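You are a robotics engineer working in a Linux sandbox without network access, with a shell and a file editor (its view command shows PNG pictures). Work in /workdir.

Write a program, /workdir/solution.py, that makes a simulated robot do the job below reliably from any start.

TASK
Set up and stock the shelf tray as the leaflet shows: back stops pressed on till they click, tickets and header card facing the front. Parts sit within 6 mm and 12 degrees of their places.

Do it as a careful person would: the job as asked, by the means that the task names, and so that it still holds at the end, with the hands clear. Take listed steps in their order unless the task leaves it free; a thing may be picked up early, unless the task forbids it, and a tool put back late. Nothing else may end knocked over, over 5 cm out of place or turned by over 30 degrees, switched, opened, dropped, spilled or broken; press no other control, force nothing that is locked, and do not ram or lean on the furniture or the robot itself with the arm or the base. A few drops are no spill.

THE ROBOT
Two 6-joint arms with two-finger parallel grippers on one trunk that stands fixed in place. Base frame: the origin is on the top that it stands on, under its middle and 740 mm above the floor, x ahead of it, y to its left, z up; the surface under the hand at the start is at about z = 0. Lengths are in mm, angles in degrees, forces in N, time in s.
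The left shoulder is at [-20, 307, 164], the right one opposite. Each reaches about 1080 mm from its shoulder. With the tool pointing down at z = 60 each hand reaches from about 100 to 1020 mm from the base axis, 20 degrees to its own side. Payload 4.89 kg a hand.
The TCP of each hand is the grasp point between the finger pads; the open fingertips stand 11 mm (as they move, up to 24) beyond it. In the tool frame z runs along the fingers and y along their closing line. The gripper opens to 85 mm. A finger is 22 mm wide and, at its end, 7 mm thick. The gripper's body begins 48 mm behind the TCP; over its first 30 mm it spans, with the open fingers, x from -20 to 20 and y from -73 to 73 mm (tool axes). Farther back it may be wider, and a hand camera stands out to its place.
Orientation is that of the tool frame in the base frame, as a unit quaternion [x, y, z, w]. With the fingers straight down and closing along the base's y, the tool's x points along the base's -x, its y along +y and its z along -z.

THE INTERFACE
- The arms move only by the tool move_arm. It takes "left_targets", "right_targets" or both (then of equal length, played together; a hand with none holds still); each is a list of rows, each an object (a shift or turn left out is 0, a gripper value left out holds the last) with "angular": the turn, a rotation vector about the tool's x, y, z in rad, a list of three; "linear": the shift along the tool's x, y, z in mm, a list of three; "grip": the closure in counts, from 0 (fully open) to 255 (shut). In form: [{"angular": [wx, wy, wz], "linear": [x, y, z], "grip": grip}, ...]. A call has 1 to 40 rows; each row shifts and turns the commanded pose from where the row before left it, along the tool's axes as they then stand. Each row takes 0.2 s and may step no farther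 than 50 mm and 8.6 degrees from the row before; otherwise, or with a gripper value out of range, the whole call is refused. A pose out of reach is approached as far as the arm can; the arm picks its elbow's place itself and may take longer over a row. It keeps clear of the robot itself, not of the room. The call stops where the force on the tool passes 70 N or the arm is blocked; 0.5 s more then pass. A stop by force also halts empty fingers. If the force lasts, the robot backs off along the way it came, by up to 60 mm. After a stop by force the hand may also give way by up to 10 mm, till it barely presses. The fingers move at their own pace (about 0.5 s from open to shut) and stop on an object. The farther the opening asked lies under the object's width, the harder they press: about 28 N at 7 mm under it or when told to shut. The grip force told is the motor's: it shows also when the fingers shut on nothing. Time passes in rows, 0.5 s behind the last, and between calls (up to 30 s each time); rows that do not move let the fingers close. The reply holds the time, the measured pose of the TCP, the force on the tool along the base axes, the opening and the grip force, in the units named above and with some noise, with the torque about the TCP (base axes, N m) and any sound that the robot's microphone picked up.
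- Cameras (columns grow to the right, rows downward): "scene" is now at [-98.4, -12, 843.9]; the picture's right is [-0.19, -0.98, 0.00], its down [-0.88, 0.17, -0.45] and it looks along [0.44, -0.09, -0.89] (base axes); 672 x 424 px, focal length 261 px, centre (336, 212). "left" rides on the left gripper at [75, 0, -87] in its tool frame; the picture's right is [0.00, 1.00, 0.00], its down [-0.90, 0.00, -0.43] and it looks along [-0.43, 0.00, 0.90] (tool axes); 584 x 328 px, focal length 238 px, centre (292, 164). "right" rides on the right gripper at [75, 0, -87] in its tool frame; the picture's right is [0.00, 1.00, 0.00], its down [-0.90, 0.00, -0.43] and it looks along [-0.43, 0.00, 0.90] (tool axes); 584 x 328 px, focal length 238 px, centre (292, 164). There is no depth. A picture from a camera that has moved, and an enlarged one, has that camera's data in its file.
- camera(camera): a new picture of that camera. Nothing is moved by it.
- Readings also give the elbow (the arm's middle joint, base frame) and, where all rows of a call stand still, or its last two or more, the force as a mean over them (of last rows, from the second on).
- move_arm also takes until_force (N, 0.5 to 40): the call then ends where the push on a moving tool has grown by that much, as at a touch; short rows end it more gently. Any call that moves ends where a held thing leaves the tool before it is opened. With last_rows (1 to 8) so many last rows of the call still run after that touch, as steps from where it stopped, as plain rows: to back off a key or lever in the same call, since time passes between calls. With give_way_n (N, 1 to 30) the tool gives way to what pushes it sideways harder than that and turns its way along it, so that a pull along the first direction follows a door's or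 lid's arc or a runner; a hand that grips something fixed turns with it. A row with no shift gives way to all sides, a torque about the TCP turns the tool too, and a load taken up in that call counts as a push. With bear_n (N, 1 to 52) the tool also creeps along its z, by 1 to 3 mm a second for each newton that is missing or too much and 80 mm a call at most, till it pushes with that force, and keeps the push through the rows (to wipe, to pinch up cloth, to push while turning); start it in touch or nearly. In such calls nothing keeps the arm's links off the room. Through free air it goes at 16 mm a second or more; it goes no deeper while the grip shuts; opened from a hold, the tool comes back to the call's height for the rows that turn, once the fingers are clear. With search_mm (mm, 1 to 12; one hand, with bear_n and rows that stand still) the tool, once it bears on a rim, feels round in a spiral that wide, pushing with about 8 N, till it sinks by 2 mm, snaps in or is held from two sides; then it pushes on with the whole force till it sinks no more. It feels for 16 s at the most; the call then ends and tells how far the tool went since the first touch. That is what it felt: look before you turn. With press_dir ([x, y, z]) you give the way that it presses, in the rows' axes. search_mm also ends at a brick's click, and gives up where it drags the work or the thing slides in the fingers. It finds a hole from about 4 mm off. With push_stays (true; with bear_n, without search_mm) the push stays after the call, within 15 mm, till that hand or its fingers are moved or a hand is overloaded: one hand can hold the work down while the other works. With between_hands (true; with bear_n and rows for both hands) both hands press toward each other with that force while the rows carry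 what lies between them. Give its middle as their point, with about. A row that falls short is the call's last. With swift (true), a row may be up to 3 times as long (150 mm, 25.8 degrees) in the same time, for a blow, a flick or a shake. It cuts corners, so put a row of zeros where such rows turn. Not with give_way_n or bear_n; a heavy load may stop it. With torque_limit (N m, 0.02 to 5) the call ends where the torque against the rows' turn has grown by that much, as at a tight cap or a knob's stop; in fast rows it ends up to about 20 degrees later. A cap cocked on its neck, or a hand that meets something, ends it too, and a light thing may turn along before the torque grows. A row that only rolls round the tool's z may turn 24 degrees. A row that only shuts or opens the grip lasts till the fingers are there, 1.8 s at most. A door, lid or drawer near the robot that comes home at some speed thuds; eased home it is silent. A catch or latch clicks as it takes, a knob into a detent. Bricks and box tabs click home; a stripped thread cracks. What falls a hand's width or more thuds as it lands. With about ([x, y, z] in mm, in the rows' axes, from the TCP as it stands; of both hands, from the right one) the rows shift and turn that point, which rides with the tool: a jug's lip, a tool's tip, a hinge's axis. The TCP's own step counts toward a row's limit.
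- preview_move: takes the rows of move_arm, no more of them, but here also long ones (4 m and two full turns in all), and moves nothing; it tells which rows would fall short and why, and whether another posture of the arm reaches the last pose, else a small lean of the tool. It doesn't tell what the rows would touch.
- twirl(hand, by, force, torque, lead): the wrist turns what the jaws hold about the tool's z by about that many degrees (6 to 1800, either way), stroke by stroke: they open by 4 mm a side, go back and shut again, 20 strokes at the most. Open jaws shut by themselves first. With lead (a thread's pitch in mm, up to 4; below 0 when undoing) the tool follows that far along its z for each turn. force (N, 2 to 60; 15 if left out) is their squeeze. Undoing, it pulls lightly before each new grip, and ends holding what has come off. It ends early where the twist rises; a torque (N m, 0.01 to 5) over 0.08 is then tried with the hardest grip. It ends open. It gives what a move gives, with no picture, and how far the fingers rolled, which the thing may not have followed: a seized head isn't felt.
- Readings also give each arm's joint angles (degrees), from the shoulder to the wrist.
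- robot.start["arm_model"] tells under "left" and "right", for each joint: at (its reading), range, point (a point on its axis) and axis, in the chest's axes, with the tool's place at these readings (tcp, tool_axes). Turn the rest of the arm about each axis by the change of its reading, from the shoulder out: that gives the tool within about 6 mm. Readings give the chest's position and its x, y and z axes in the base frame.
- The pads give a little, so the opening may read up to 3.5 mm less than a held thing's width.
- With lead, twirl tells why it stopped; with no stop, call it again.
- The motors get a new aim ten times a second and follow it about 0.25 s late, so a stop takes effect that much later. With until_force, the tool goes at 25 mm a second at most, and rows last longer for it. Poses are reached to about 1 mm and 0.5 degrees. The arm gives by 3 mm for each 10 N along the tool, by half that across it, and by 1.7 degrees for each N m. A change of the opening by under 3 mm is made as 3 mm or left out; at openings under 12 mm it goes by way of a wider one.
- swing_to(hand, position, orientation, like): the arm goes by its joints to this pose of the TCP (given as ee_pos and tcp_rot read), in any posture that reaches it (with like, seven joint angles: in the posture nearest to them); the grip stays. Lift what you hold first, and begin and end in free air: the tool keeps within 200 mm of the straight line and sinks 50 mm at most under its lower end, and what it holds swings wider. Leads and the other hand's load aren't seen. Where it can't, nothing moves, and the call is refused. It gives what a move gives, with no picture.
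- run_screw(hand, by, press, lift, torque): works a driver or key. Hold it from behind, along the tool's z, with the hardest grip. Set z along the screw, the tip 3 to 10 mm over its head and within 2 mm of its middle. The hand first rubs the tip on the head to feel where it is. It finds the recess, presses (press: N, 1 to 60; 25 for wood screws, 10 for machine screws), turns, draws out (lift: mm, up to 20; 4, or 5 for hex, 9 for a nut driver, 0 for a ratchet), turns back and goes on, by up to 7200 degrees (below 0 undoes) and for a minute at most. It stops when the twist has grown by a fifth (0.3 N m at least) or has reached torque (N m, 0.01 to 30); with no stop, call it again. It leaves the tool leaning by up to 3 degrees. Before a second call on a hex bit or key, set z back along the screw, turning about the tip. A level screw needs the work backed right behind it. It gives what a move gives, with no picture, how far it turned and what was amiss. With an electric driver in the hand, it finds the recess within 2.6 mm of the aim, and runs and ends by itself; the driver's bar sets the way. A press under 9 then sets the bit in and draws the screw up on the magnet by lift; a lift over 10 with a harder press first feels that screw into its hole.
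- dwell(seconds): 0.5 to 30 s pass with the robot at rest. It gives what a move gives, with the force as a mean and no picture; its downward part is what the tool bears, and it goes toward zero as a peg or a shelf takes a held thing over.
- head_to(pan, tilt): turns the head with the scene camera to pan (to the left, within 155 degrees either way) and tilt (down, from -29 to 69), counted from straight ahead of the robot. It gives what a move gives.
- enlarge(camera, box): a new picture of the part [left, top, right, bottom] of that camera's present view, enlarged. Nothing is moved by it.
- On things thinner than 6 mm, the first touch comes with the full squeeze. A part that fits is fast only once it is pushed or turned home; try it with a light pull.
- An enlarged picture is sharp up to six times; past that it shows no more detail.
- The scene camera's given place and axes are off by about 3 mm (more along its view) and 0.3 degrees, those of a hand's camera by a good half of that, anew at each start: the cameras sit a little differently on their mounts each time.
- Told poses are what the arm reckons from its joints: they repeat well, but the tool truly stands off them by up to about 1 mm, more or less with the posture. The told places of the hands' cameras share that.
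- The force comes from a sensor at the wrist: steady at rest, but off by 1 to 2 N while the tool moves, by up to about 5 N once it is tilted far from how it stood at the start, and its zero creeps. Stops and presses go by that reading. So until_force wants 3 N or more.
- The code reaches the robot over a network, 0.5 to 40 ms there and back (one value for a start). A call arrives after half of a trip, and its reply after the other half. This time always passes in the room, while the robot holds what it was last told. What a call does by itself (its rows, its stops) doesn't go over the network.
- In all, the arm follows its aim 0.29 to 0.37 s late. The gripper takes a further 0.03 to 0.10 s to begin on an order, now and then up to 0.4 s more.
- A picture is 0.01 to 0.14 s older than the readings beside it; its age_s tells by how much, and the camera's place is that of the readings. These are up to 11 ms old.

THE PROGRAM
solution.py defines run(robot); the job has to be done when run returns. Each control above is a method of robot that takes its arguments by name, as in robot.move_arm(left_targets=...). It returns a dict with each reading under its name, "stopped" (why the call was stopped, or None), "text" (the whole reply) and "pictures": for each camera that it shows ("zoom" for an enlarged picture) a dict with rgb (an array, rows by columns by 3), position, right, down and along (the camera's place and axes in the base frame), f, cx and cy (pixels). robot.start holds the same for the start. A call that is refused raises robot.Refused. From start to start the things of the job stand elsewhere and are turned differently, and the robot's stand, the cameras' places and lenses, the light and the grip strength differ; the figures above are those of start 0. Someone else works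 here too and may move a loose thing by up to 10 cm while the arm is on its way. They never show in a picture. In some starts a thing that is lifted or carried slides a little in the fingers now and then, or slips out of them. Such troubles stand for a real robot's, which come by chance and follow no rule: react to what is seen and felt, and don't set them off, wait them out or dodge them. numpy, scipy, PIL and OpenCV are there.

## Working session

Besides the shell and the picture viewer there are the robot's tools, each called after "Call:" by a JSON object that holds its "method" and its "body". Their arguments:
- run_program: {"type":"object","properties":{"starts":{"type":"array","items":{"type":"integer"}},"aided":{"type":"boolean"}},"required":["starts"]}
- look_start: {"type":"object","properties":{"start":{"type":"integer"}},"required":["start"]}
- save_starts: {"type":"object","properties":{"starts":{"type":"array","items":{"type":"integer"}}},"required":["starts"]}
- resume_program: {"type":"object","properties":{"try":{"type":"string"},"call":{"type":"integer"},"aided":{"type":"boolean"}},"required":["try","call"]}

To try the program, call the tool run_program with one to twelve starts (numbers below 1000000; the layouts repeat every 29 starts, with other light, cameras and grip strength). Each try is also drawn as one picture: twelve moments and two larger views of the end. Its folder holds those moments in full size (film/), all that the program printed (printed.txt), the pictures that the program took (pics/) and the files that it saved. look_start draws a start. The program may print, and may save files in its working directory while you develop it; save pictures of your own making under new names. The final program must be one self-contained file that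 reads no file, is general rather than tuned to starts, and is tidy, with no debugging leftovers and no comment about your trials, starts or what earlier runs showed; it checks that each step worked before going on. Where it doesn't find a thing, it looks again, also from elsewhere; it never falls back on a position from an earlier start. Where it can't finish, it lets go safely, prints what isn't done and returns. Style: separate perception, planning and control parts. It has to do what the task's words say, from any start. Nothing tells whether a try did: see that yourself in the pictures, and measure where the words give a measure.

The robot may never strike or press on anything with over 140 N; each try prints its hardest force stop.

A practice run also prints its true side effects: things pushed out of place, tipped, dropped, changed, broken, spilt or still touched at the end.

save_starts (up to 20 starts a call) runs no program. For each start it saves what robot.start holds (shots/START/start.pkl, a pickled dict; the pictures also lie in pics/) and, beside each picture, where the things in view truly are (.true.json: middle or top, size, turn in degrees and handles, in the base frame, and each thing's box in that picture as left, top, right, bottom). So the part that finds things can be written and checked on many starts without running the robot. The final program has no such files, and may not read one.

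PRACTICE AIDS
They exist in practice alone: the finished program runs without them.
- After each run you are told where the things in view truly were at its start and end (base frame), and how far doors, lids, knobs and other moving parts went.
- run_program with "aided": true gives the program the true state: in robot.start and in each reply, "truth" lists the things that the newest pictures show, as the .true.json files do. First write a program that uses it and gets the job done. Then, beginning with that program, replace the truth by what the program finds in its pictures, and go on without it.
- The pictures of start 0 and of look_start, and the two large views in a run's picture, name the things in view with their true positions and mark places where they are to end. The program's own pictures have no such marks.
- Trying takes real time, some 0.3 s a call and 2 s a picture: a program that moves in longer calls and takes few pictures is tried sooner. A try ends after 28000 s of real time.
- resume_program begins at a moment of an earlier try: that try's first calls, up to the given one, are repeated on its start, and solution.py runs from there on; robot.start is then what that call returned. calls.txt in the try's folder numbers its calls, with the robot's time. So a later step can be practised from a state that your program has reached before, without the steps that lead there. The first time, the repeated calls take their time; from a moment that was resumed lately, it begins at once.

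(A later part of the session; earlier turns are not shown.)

```bash
cd /workdir; ls -la . dev dev/src runs; cat dev/src/a_geometry.py
```

```text
.:
total 44
drwxr-xr-x  7 agent agent 4096 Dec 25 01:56 .
drwxr-xr-x 22 root  root  4096 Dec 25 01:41 ..
drwxr-xr-x  3 agent agent 4096 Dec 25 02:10 dev
-rw-r--r--  1 agent agent  747 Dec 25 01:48 lay.py
drwxr-xr-x  2 agent agent 4096 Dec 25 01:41 pics
drwxr-xr-x  9 agent agent 4096 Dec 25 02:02 runs
drwxr-xr-x 31 agent agent 4096 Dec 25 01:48 shots
-rw-r--r--  1 agent agent 3593 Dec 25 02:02 solution.py
drwxr-xr-x  3 agent agent 4096 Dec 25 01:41 start0
-rw-r--r--  1 agent agent  538 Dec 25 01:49 tile.py

dev:
total 60
drwxr-xr-x 3 agent agent 4096 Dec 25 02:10 .
drwxr-xr-x 7 agent agent 4096 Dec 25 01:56 ..
-rw-r--r-- 1 agent agent  862 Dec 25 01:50 e1.py
-rw-r--r-- 1 agent agent 1059 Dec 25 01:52 e2.py
-rw-r--r-- 1 agent agent 1125 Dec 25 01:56 e3.py
-rw-r--r-- 1 agent agent 1179 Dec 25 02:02 e4.py
-rw-r--r-- 1 agent agent  911 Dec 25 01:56 ortho.py
-rw-r--r-- 1 agent agent  868 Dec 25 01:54 show.py
drwxr-xr-x 2 agent agent 4096 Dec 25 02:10 src
-rw-r--r-- 1 agent agent  799 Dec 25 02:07 t2.py
-rw-r--r-- 1 agent agent 1222 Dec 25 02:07 t3.py
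-rw-r--r-- 1 agent agent  452 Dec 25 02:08 t4.py
-rw-r--r-- 1 agent agent 2356 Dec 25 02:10 t5.py
-rw-r--r-- 1 agent agent 3781 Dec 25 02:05 t_plate.py
-rw-r--r-- 1 agent agent 2414 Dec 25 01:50 xlib.py

dev/src:
total 28
drwxr-xr-x 2 agent agent 4096 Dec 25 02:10 .
drwxr-xr-x 3 agent agent 4096 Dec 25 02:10 ..
-rw-r--r-- 1 agent agent 6500 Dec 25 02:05 a_geometry.py
-rw-r--r-- 1 agent agent 2203 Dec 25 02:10 b_kit.py
-rw-r--r-- 1 agent agent 7668 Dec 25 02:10 d_fit.py

runs:
total 36
drwxr-xr-x 9 agent agent 4096 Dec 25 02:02 .
drwxr-xr-x 7 agent agent 4096 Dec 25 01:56 ..
drwxr-xr-x 3 agent agent 4096 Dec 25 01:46 002_start1
drwxr-xr-x 4 agent agent 4096 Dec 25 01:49 004_start1
drwxr-xr-x 4 agent agent 4096 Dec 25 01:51 005_start22
drwxr-xr-x 4 agent agent 4096 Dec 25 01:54 006_start22
drwxr-xr-x 4 agent agent 4096 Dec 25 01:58 007_start22
drwxr-xr-x 4 agent agent 4096 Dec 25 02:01 008_start22
drwxr-xr-x 4 agent agent 4096 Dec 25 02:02 009_start22
"""Sets up and stocks the shelf tray as its leaflet shows.

Sections: geometry, the kit, the robot's body, perception, planning, control, the job.
Lengths are in mm, angles in degrees; a pose is a 4 x 4 matrix in the base frame.
"""
import itertools
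from dataclasses import dataclass, field

import cv2
import numpy as np
from scipy import ndimage
from scipy.spatial import ConvexHull
from scipy.spatial.transform import Rotation

# =====================================================================================
# GEOMETRY
# =====================================================================================

X, Y, Z = np.eye(3)


def unit(v):
    return v / (np.linalg.norm(v, axis=-1, keepdims=True) + 1e-12)


def frame(rotation=None, position=(0, 0, 0)):
    pose = np.eye(4)
    if rotation is not None:
        pose[:3, :3] = rotation
    pose[:3, 3] = position
    return pose


def shift(x=0.0, y=0.0, z=0.0):
    return frame(position=(x, y, z))


def turn(axis, degrees):
    return frame(cv2.Rodrigues(np.radians(degrees) * np.asarray(axis, float))[0])


def inverse(pose):
    return frame(pose[:3, :3].T, -pose[:3, :3].T @ pose[:3, 3])


def apply(pose, points):
    return np.asarray(points, float) @ pose[:3, :3].T + pose[:3, 3]


def rotation_vector(pose):
    return Rotation.from_matrix(pose[:3, :3]).as_rotvec()


def heading(pose):
    return np.degrees(np.arctan2(pose[1, 0], pose[0, 0]))


def difference(a, b):
    """Distance and angle between two poses."""
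    return (np.linalg.norm(a[:3, 3] - b[:3, 3]),
            np.degrees(np.linalg.norm(rotation_vector(inverse(a) @ b))))


def nudge(step):
    """The pose for a small step: three shifts, then a rotation vector in degrees."""
    return frame(cv2.Rodrigues(np.radians(np.asarray(step[3:], float)))[0], step[:3])


def straight(a, b, step=40.0, angle=7.0):
    """Poses on the straight way from a to b, without a."""
    distance, degrees = difference(a, b)
    count = int(max(1, np.ceil(distance / step), np.ceil(degrees / angle)))
    spin = rotation_vector(inverse(a) @ b)
    return [frame(a[:3, :3] @ cv2.Rodrigues(spin * s)[0], a[:3, 3] + (b[:3, 3] - a[:3, 3]) * s)
            for s in np.arange(1, count + 1) / count]


DOWN = turn(Y, 180)


class Boxes:
    """A set of oriented boxes, for clearances and for lines of sight."""

    def __init__(self, centres, axes, halves):
        self.centres, self.axes, self.halves = centres, axes, halves

    @classmethod
    def spanning(cls, *spans):
        """Boxes from (x0, x1, y0, y1, z0, z1) spans."""
        spans = np.array(spans, float).reshape(-1, 3, 2)
        return cls(spans.mean(2), np.tile(np.eye(3), (len(spans), 1, 1)),
                   np.abs(spans[..., 1] - spans[..., 0]) / 2)

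    @classmethod
    def joined(cls, sets):
        sets = [cls.spanning(), *sets]
        return cls(*(np.concatenate([getattr(s, name) for s in sets])
                     for name in ("centres", "axes", "halves")))

    def __len__(self):
        return len(self.centres)

    def at(self, pose):
        return Boxes(apply(pose, self.centres), pose[:3, :3] @ self.axes, self.halves)

    def grown(self, by):
        return Boxes(self.centres, self.axes, self.halves + by)

    def corners(self):
        signs = np.array(list(itertools.product((-1, 1), repeat=3)))
        return self.centres[:, None] + (signs * self.halves[:, None]) @ self.axes.transpose(0, 2, 1)

    def local(self, points):
        """Points in the axes of each box: (boxes, points, 3)."""
        return (points[None] - self.centres[:, None]) @ self.axes

    def distance(self, points):
        """Signed distance from each point to the nearest box."""
        out = np.abs(self.local(points)) - self.halves[:, None]
        gaps = np.linalg.norm(np.maximum(out, 0), axis=2) + np.minimum(out.max(2), 0)
        return gaps.min(0, initial=1e9)

    def hide(self, points, eye):
        """Which points cannot be seen from the eye."""
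        start = self.local(points)
        ray = self.local(eye[None]) - start
        ray[np.abs(ray) < 1e-9] = 1e-9
        a, b = (-self.halves[:, None] - start) / ray, (self.halves[:, None] - start) / ray
        enter, leave = np.minimum(a, b).max(2), np.maximum(a, b).min(2)
        return ((enter < leave) & (leave > 0) & (enter < 1)).any(0)

    def clearance(self, other, limit=40.0):
        """Smallest gap to the other boxes by separating axes; the limit if it is wider."""
        if not len(self) or not len(other):
            return limit
        out = np.maximum(np.abs(other.local(self.centres)) - other.halves[:, None], 0)
        j, i = np.nonzero(np.linalg.norm(out, axis=2) < np.linalg.norm(self.halves, axis=1) + limit)
        if not len(i):
            return limit
        a, b = self.axes[i].transpose(0, 2, 1), other.axes[j].transpose(0, 2, 1)
        crossed = np.cross(a[:, :, None], b[:, None]).reshape(-1, 9, 3)
        crossed[np.linalg.norm(crossed, axis=2) < 1e-3] = Z
        axes = np.concatenate([a, b, unit(crossed)], 1)
        gaps = (np.abs(axes @ (self.centres[i] - other.centres[j])[..., None])
                - np.abs(axes @ self.axes[i]) @ self.halves[i][..., None]
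                - np.abs(axes @ other.axes[j]) @ other.halves[j][..., None])
        return min(limit, gaps.max(1).min())


def convex_edges(corners):
    """Edges of a convex body as (start, end, normal of one face, normal of the other)."""
    hull = ConvexHull(corners)
    edges = []
    for i, neighbours in enumerate(hull.neighbors):
        for j in neighbours:
            if j > i and hull.equations[i, :3] @ hull.equations[j, :3] < 0.999:
                a, b = np.intersect1d(hull.simplices[i], hull.simplices[j])
                edges.append((hull.points[a], hull.points[b], hull.equations[i, :3], hull.equations[j, :3]))
    return edges


class Outline:
    """Points along the edges of convex bodies, with the faces that meet there."""

    def __init__(self, bodies, spacing=3.0, lines=()):
        rows = []
        edges = [edge for body in bodies for edge in convex_edges(body)] + list(lines)
        for a, b, one, other in edges:
            length = np.linalg.norm(b - a)
            count = int(np.clip(length / spacing, 3, 40))
            margin = min(1.5 / length, 0.3)
            rows += [(a + (b - a) * s, (b - a) / length, one, other)
                     for s in np.linspace(margin, 1 - margin, count)]
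        self.points, self.tangents, self.one, self.other = np.array(rows).transpose(1, 0, 2)
```

```bash
cd /workdir; cat dev/src/b_kit.py dev/src/d_fit.py dev/xlib.py dev/show.py dev/t5.py lay.py
```

```text
# =====================================================================================
# THE KIT, as the leaflet draws it. A part's frame lies in its middle, with x along its
# length and z up; its front looks along -y. The plate's frame lies on its underside.
# =====================================================================================

FLOOR = 12.0                    # top of the plate
LANE = 74.6                     # from one lane to the next
HOLDER_FLOOR = 8.0
COLOURS = ("purple", "green", "red")        # left to right, seen from the front


class Shape:
    """A rigid body: boxes for clearances and sight, an outline for fitting to pictures."""

    def __init__(self, spans, width=0.0, bodies=None, lines=(), spacing=3.0):
        self.boxes = Boxes.spanning(*spans)
        bodies = self.boxes.corners() if bodies is None else bodies
        self.outline = Outline(bodies, spacing, lines)
        self.corners = np.concatenate(list(bodies))
        self.size = np.ptp(self.corners, axis=0)


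def centred(length, depth, height):
    return (-length / 2, length / 2, -depth / 2, depth / 2, -height / 2, height / 2)


def plate_shape(d):
    """The plate: slots for tickets, fence, dividers and header card, and three pegs."""
    lane = d['lane']
    slots = ([(k * lane, d['ty'], d['tl'], 5.5, 20.0, 1.8) for k in (-1, 0, 1)]
             + [(k * lane, d['dy'], 5.5, d['dl'], 24.0, 1.8) for k in (-1.5, -0.5, 0.5, 1.5)]
             + [(0.0, d['fy'], d['fl'], 5.5, 24.0, 1.8), (0.0, d['hy'], d['hl'], 6.5, 36.0, 2.4)])
    spans = [(-135, 135, -95, 95, 0, FLOOR)]
    spans += [(k * lane - 11.9, k * lane + 11.9, d['py'] - 4.9, d['py'] + 4.9, FLOOR, d['ph']) for k in (-1, 0, 1)]
    lines = []
    for x, y, half_x, half_y, top, rim in slots:
        spans.append((x - half_x, x + half_x, y - half_y, y + half_y, FLOOR, top))
        along, across = (X, Y) if half_x > half_y else (Y, X)
        for side in (-1, 1):
            middle = np.array([x, y, top]) + across * side * (min(half_x, half_y) - rim)
            reach = along * (max(half_x, half_y) - 3)
            lines.append((middle - reach, middle + reach, Z, Z))
    return Shape(spans, lines=lines, spacing=4.0)


class View:
    """One picture, with the camera's pose corrected for the error of its mount."""

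    def __init__(self, picture, mount_error, gains=np.ones(3)):
        self.told = frame(np.column_stack([picture[k] for k in ("right", "down", "along")]),
                          picture["position"])
        self.pose = self.told @ nudge(mount_error)
        self.focal, self.centre = picture["f"], np.array([picture["cx"], picture["cy"]])
        self.rgb = np.asarray(picture["rgb"], np.float32) * gains.astype(np.float32)
        self.size = np.array(self.rgb.shape[1::-1])
        self.tones = cv2.GaussianBlur(np.log(self.rgb + 25), (0, 0), 0.8)
        self.blockers = Boxes.spanning()

    @property
    def eye(self):
        return self.pose[:3, 3]

    def project(self, points):
        """Pixels of the points, and how many mm a pixel spans there."""
        local = apply(inverse(self.pose), points)
        scale = np.maximum(local[..., 2], 1e-3) / self.focal
        return local[..., :2] / scale[..., None] + self.centre, scale

    def covers(self, pixels, margin=2):
        return ((pixels > margin) & (pixels < self.size - margin)).all(-1)


def sample(image, pixels):
    """The image's values at a two-dimensional array of pixel positions."""
    return cv2.remap(image, (pixels - 0.5).astype(np.float32), None, cv2.INTER_LINEAR,
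                     borderMode=cv2.BORDER_REPLICATE)


class EdgeScan:
    """Looks across the visible edges of a shape in one view for edges in the picture."""

    def __init__(self, view, shape, pose, reach, others, member=None):
        line, spin = shape.outline, pose[:3, :3].T
        points = apply(pose, line.points)
        sight = unit(view.eye - points)
        facing = [(n @ spin * sight).sum(1) > 0.02 for n in (line.one, line.other)]
        pixels, _ = view.project(points)
        keep = np.nonzero((facing[0] | facing[1]) & view.covers(pixels))[0]
        solid = Boxes.joined([shape.boxes.grown(-0.25).at(pose), view.blockers, others])
        keep = keep[~solid.hide(points[keep], view.eye)]
        self.view, self.count = view, len(keep)
        self.local, self.points = line.points[keep], points[keep]
        if not self.count:
            return
        self.pixels, self.scale = view.project(self.points)
        along = unit(view.project(self.points + line.tangents[keep] @ spin)[0] - self.pixels)
        outward = view.project(self.points + (line.one + line.other)[keep] @ spin)[0] - self.pixels
        across = along[:, ::-1] * (1, -1)
        self.across = across * np.where((across * outward).sum(1) < 0, -1, 1)[:, None]
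        self.step = 0.5 * np.median(self.scale)
        half = int(np.ceil(reach / self.step)) + 4
        self.offsets = np.arange(-half, half + 1) * self.step
        spots = self.pixels[:, None] + self.across[:, None] * (self.offsets / self.scale[:, None])[..., None]
        tones = sum(sample(view.tones, spots + k * along[:, None]) for k in (-1.5, 0, 1.5)) / 3
        slope = np.linalg.norm(np.gradient(tones, axis=1), axis=2) * 2
        before, after = np.roll(slope, 1, 1), np.roll(slope, -1, 1)
        self.strength = slope ** 2 / (slope ** 2 + 0.035 ** 2) * ((slope >= before) & (slope > after))
        self.strength[:, [0, -1]] = 0
        self.peaks = self.offsets + self.step * np.clip(
            0.5 * (before - after) / (before - 2 * slope + after - 1e-9), -0.5, 0.5)
        if member is not None:
            fits = sample(member, spots)
            inner, outer = np.roll(fits, 4, 1), np.roll(fits, -4, 1)
            crease = (facing[0] & facing[1])[keep, None]
            self.strength *= inner * np.where(crease, 0.6 * outer, 1 - 0.6 * outer)

    def motion(self, points):
        """How far across the edges (mm) the scan's points have gone if they now lie there."""
        return ((self.view.project(points)[0] - self.pixels) * self.across).sum(1) * self.scale

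    def response(self, blur):
        """Nearness to an edge of the picture, at each offset."""
        spread = max(blur, 2 * self.step) / self.step
        taps = np.arange(-int(2 * spread) - 1, int(2 * spread) + 2)
        shape = np.exp(-0.5 * (taps / spread) ** 2)
        return np.max([w * np.roll(self.strength, k, 1) for k, w in zip(taps, shape)], 0)

    def nearest(self, expected, width):
        """Offset and weight of the likeliest edge near the expected offsets."""
        width = max(width, 2 * self.step)
        weights = self.strength * np.exp(-0.5 * ((self.peaks - expected[:, None]) / width) ** 2)
        rows, best = np.arange(self.count), weights.argmax(1)
        return self.peaks[rows, best], weights[rows, best]


@dataclass
class Fit:
    pose: np.ndarray
    support: float = 0.0        # share of the visible outline that lies on an edge
    count: int = 0
    doubt: np.ndarray = None    # rough error along each free direction
    scans: list = ()


def fit_outline(views, shape, pose, freedoms, reach, others=None, colour=None, pivot=None):
    """Moves a shape till its edges lie on the pictures' edges.

    freedoms are steps (see nudge) in the pivot's frame; the search covers plus and minus
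    each of them, and reach is the farthest that this moves an edge.
    """
    others = Boxes.spanning() if others is None else others
    pivot = frame(position=pose[:3, 3]) if pivot is None else pivot
    freedoms = np.array(freedoms, float)
    amounts = np.zeros(len(freedoms))

    def moved(amounts):
        return pivot @ nudge(amounts @ freedoms) @ inverse(pivot) @ pose

    def scan(reach):
        scans = [EdgeScan(v, shape, moved(amounts), reach, others, colour and v.member(colour)) for v in views]
        scans = [s for s in scans if s.count]
        return scans, [np.column_stack([s.motion(apply(moved(amounts + 0.01 * e), s.local)) / 0.01
                                        for e in np.eye(len(freedoms))]) for s in scans]

    scans, slopes = scan(reach)
    if sum(s.count for s in scans) < 8:
        return Fit(pose, doubt=np.full(len(freedoms), 99.0))
    levers = np.percentile(np.abs(np.concatenate(slopes)), 90, axis=0)
    pace = max(0.45, reach / 11, 2 * min(s.step for s in scans))
    grid = np.array(list(itertools.product(
        *[np.linspace(-1, 1, 2 * int(np.clip(np.ceil(lever / pace), 1, 12)) + 1) for lever in levers])))
    scores = np.zeros(len(grid))
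    for s, slope in zip(scans, slopes):
        rows = np.arange(0, s.count, 1 + s.count // 500)
        columns = np.rint(grid @ slope[rows].T / s.step).astype(int) + len(s.offsets) // 2
        scores += s.response(0.6 * pace)[rows, np.clip(columns, 0, len(s.offsets) - 1)].mean(1) * s.count
    amounts = grid[np.argmax(scores * (1 - 0.01 * (grid ** 2).sum(1)))]

    scans, slopes = scan(2.5 * pace)
    if sum(s.count for s in scans) < 8:
        return Fit(pose, doubt=np.full(len(freedoms), 99.0))
    slope, more = np.concatenate(slopes), np.zeros(len(freedoms))
    noise = np.concatenate([np.maximum(s.scale, 0.3) for s in scans])
    for width in np.geomspace(pace, 0.3, 6):
        found, weights = np.concatenate([s.nearest(k @ more, width) for s, k in zip(scans, slopes)], 1)
        weighted = slope * (weights / noise ** 2 / 6)[:, None]
        normal = weighted.T @ slope + np.eye(len(freedoms))
        more = np.linalg.solve(normal, weighted.T @ found - amounts)
    doubt = np.sqrt(np.diag(np.linalg.inv(normal))) * np.abs(freedoms).max(1)
    return Fit(moved(amounts + more), weights.mean(), len(weights), doubt, scans)


def on_table(shift_by, turn_by):
    """The freedoms of a thing that rests on the table."""
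    return [(shift_by, 0, 0, 0, 0, 0), (0, shift_by, 0, 0, 0, 0), (0, 0, 0, 0, 0, turn_by)]
import numpy as np, pickle
from scipy.spatial.transform import Rotation as Rot
def Rz(d): return Rot.from_euler('z',d,degrees=True).as_matrix()
def Ry(d): return Rot.from_euler('y',d,degrees=True).as_matrix()
def Rx(d): return Rot.from_euler('x',d,degrees=True).as_matrix()
DOWN=np.diag([-1.,1,-1])
class X:
    def __init__(s,robot):
        s.robot=robot; s.r=robot.start; s.log=[]
    def upd(s,r):
        if 'left_ee_pos' in r: s.r=r
        return r
    def pose(s,h):
        return np.array(s.r[h+'_ee_pos']),Rot.from_quat(s.r[h+'_tcp_rot']).as_matrix()
    def rows(s,h,p,R,step=45,ang=8,grip=None):
        p0,R0=s.pose(h)
        rv=Rot.from_matrix(R0.T@R).as_rotvec()
        n=int(max(1,np.ceil(np.linalg.norm(p-p0)/step),np.ceil(np.degrees(np.linalg.norm(rv))/ang)))
        rows=[];Rc=R0
        for i in range(n):
            row={'linear':(Rc.T@((p-p0)/n)).tolist(),'angular':(rv/n).tolist()}
            if grip is not None: row['grip']=grip
            rows.append(row);Rc=Rc@Rot.from_rotvec(rv/n).as_matrix()
        return rows
    def go(s,h,p,R,step=45,ang=8,grip=None,hold=1,**kw):
        p=np.array(p,float)
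        rows=s.rows(h,p,R,step,ang,grip)+[{}]*hold
        r=s.upd(s.robot.move_arm(**{h+'_targets':rows},**kw))
        p1,R1=s.pose(h)
        print('go',h,np.round(p,1),'err',np.round(p1-p,2),np.round(np.degrees(Rot.from_matrix(R1@R.T).as_rotvec()),2),'F',r[h+'_force'],'gap',r[h+'_finger_gap'],r['stopped'],r[h+'_joint angles'])
        return r
    def grip(s,h,g):
        r=s.upd(s.robot.move_arm(**{h+'_targets':[{'grip':int(g)}]}))
        print('grip',g,r[h+'_finger_gap'],r[h+'_grasp_force'],r[h+'_force'])
        return r
    def keep(s,p,cam,tag):
        s.log.append(dict(pic=p,cam=cam,tag=tag,state={k:v for k,v in s.r.items() if k not in('pictures','text')}))
        return p
    def shot(s,cam,tag=''):
        return s.keep(s.robot.camera(camera=cam)['pictures'][cam],cam,tag)
    def zoom(s,cam,box,tag=''):
        return s.keep(s.robot.enlarge(camera=cam,box=[int(b) for b in box])['pictures']['zoom'],cam,tag)
    def look(s,h,target,dist,yaw,pitch=0):
        R=Rz(yaw)@DOWN@Ry(pitch)
        al=R@np.array([-0.43,0,0.903]); c=np.array(target)-al*dist
        return s.go(h,c-R@np.array([75,0,-87.]),R)
    def save(s,name='log.pkl'): pickle.dump(s.log,open(name,'wb'))
def cbox(z,cx=292,cy=164,w=584,h=328): return [cx-w/2/z,cy-h/2/z,cx+w/2/z,cy+h/2/z]
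import pickle,sys
from PIL import Image,ImageDraw
def sheet(ims,out,cols=3,scale=1,labels=None):
    ims=[Image.fromarray(i) if not isinstance(i,Image.Image) else i for i in ims]
    if scale!=1: ims=[i.resize((int(i.width*scale),int(i.height*scale)),Image.LANCZOS) for i in ims]
    w=max(i.width for i in ims);h=max(i.height for i in ims)
    S=Image.new('RGB',(w*cols,h*((len(ims)+cols-1)//cols)))
    for k,i in enumerate(ims):
        i=i.copy()
        if labels: ImageDraw.Draw(i).text((3,3),str(labels[k]),fill=(255,255,0))
        S.paste(i,((k%cols)*w,(k//cols)*h))
    S.save(out)
if __name__=='__main__':
    L=pickle.load(open(sys.argv[1],'rb'))
    idx=eval(sys.argv[2]); 
    sheet([L[i]['pic']['rgb'] for i in idx],sys.argv[3],int(sys.argv[4]) if len(sys.argv)>4 else 3,float(sys.argv[5]) if len(sys.argv)>5 else 1,[f"{i} {L[i]['tag']}" for i in idx])
for f in ('a_geometry','b_kit','d_fit'): exec(open(f'src/{f}.py').read())
import pickle,time
from scipy.optimize import least_squares
L=[l for r in ('005','007') for l in pickle.load(open(f'../runs/{r}_start22/log.pkl','rb')) if l['tag'] not in ('leaflet','mast','')]
def tool(l): return frame(Rotation.from_quat(l['state']['left_tcp_rot']).as_matrix(),l['state']['left_ee_pos'])
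D=dict(lane=74.6,ty=-85,tl=28.5,dy=9,dl=63.5,fy=-61.5,fl=117.2,hy=84,hl=105.5,py=1,ph=20)
names=list(D)
F=Boxes.spanning((-16,16,40,75,-100,13),(-16,16,-75,-40,-100,13))
err=np.zeros(6);T=shift(328,0)@turn(Z,-90)
M=[inverse(tool(l))@View(l['pic'],err).told for l in L]
print(np.mean(M,0).round(4),np.std(M,0).round(4))
for it in range(3):
    S=plate_shape(D);obs=[]
    for l in L:
        v=View(l['pic'],err);v.blockers=F.at(tool(l));t=time.time()
        f=fit_outline([v],S,T,on_table(3.5 if it==0 else 1.2,.3),4 if it==0 else 2,pivot=T)
        if it!=1 and (len(obs)%5==0 or len(obs)>34): print(len(obs),np.round(f.pose[:2,3]-[328,0],2),round(heading(f.pose),2),round(f.support,2),f.count,np.round(f.doubt,2),round(time.time()-t,2))
        s=EdgeScan(v,S,f.pose,1.5,Boxes.spanning());o,w=s.nearest(np.zeros(s.count),0.45)
        idx=[np.argmin(np.abs(S.outline.points-p).sum(1)) for p in s.local]
        obs.append((v,np.array(idx),s.pixels+s.across*(o/s.scale)[:,None],s.across*s.scale[:,None],w))
    P0=S.outline.points
    def dP(k):
        for e in (0.01,-0.01):
            Q=plate_shape({**D,k:D[k]+e}).outline.points
            if len(Q)==len(P0) and np.abs(Q-P0).max()<0.1: return (Q-P0)/e
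        # fall back on nearest neighbours
        from scipy.spatial import cKDTree
        return (Q[cKDTree(Q).query(P0)[1]]-P0)/e
    J=np.array([dP(k) for k in names]); J[np.abs(J)>3]=0
    def res(x):
        Tn=shift(x[0],x[1])@turn(Z,x[2]);P=P0+np.tensordot(x[10:],J,1);o=[]
        for v,i,q,n,w in obs:
            v.pose=v.told@nudge(x[3:9]);o.append(((v.project(apply(Tn,P[i])+[0,0,x[9]])[0]-q)*n).sum(1)*np.sqrt(w))
        return np.concatenate(o+[x[10:]*.1,[x[9]*3]])
    r=least_squares(res,np.r_[T[:2,3],heading(T),err,0,np.zeros(len(names))],loss='soft_l1',f_scale=.3,max_nfev=15);x=r.x
    T=shift(x[0],x[1])@turn(Z,x[2]);err=x[3:9];D={k:round(float(D[k]+e),2) for k,e in zip(names,x[10:])}
    print(x[:10].round(2),D,np.sqrt(np.mean(r.fun**2)))
import json,pickle,sys
for s in range(29):
    th={}
    for c in ['scene','left','right']:
        for t in json.load(open(f'shots/{s}/pics/000_{c}.true.json'))['things']:
            th[(t['name'],tuple(t['centre']))]=t
    d=pickle.load(open(f'shots/{s}/start.pkl','rb'))
    print('==',s,d['left_ee_pos'],d['right_ee_pos'],d['head pan, tilt'],d['scene']['position'] if 'scene' in d else d['pictures']['scene']['position'], d['pictures']['scene']['f'],d['pictures']['left']['f'])
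    o=[]
    for k,t in sorted(th.items()):
        n=t['name']
        o.append(f"{''.join(w[0] for w in n.split())}:{int(t['centre'][0])},{int(t['centre'][1])},{int(t['centre'][2])}@{int(t['yaw'])}"+(f"t{t['tilt']}" if t['tilt'] else ''))
    print(' '.join(o))
```

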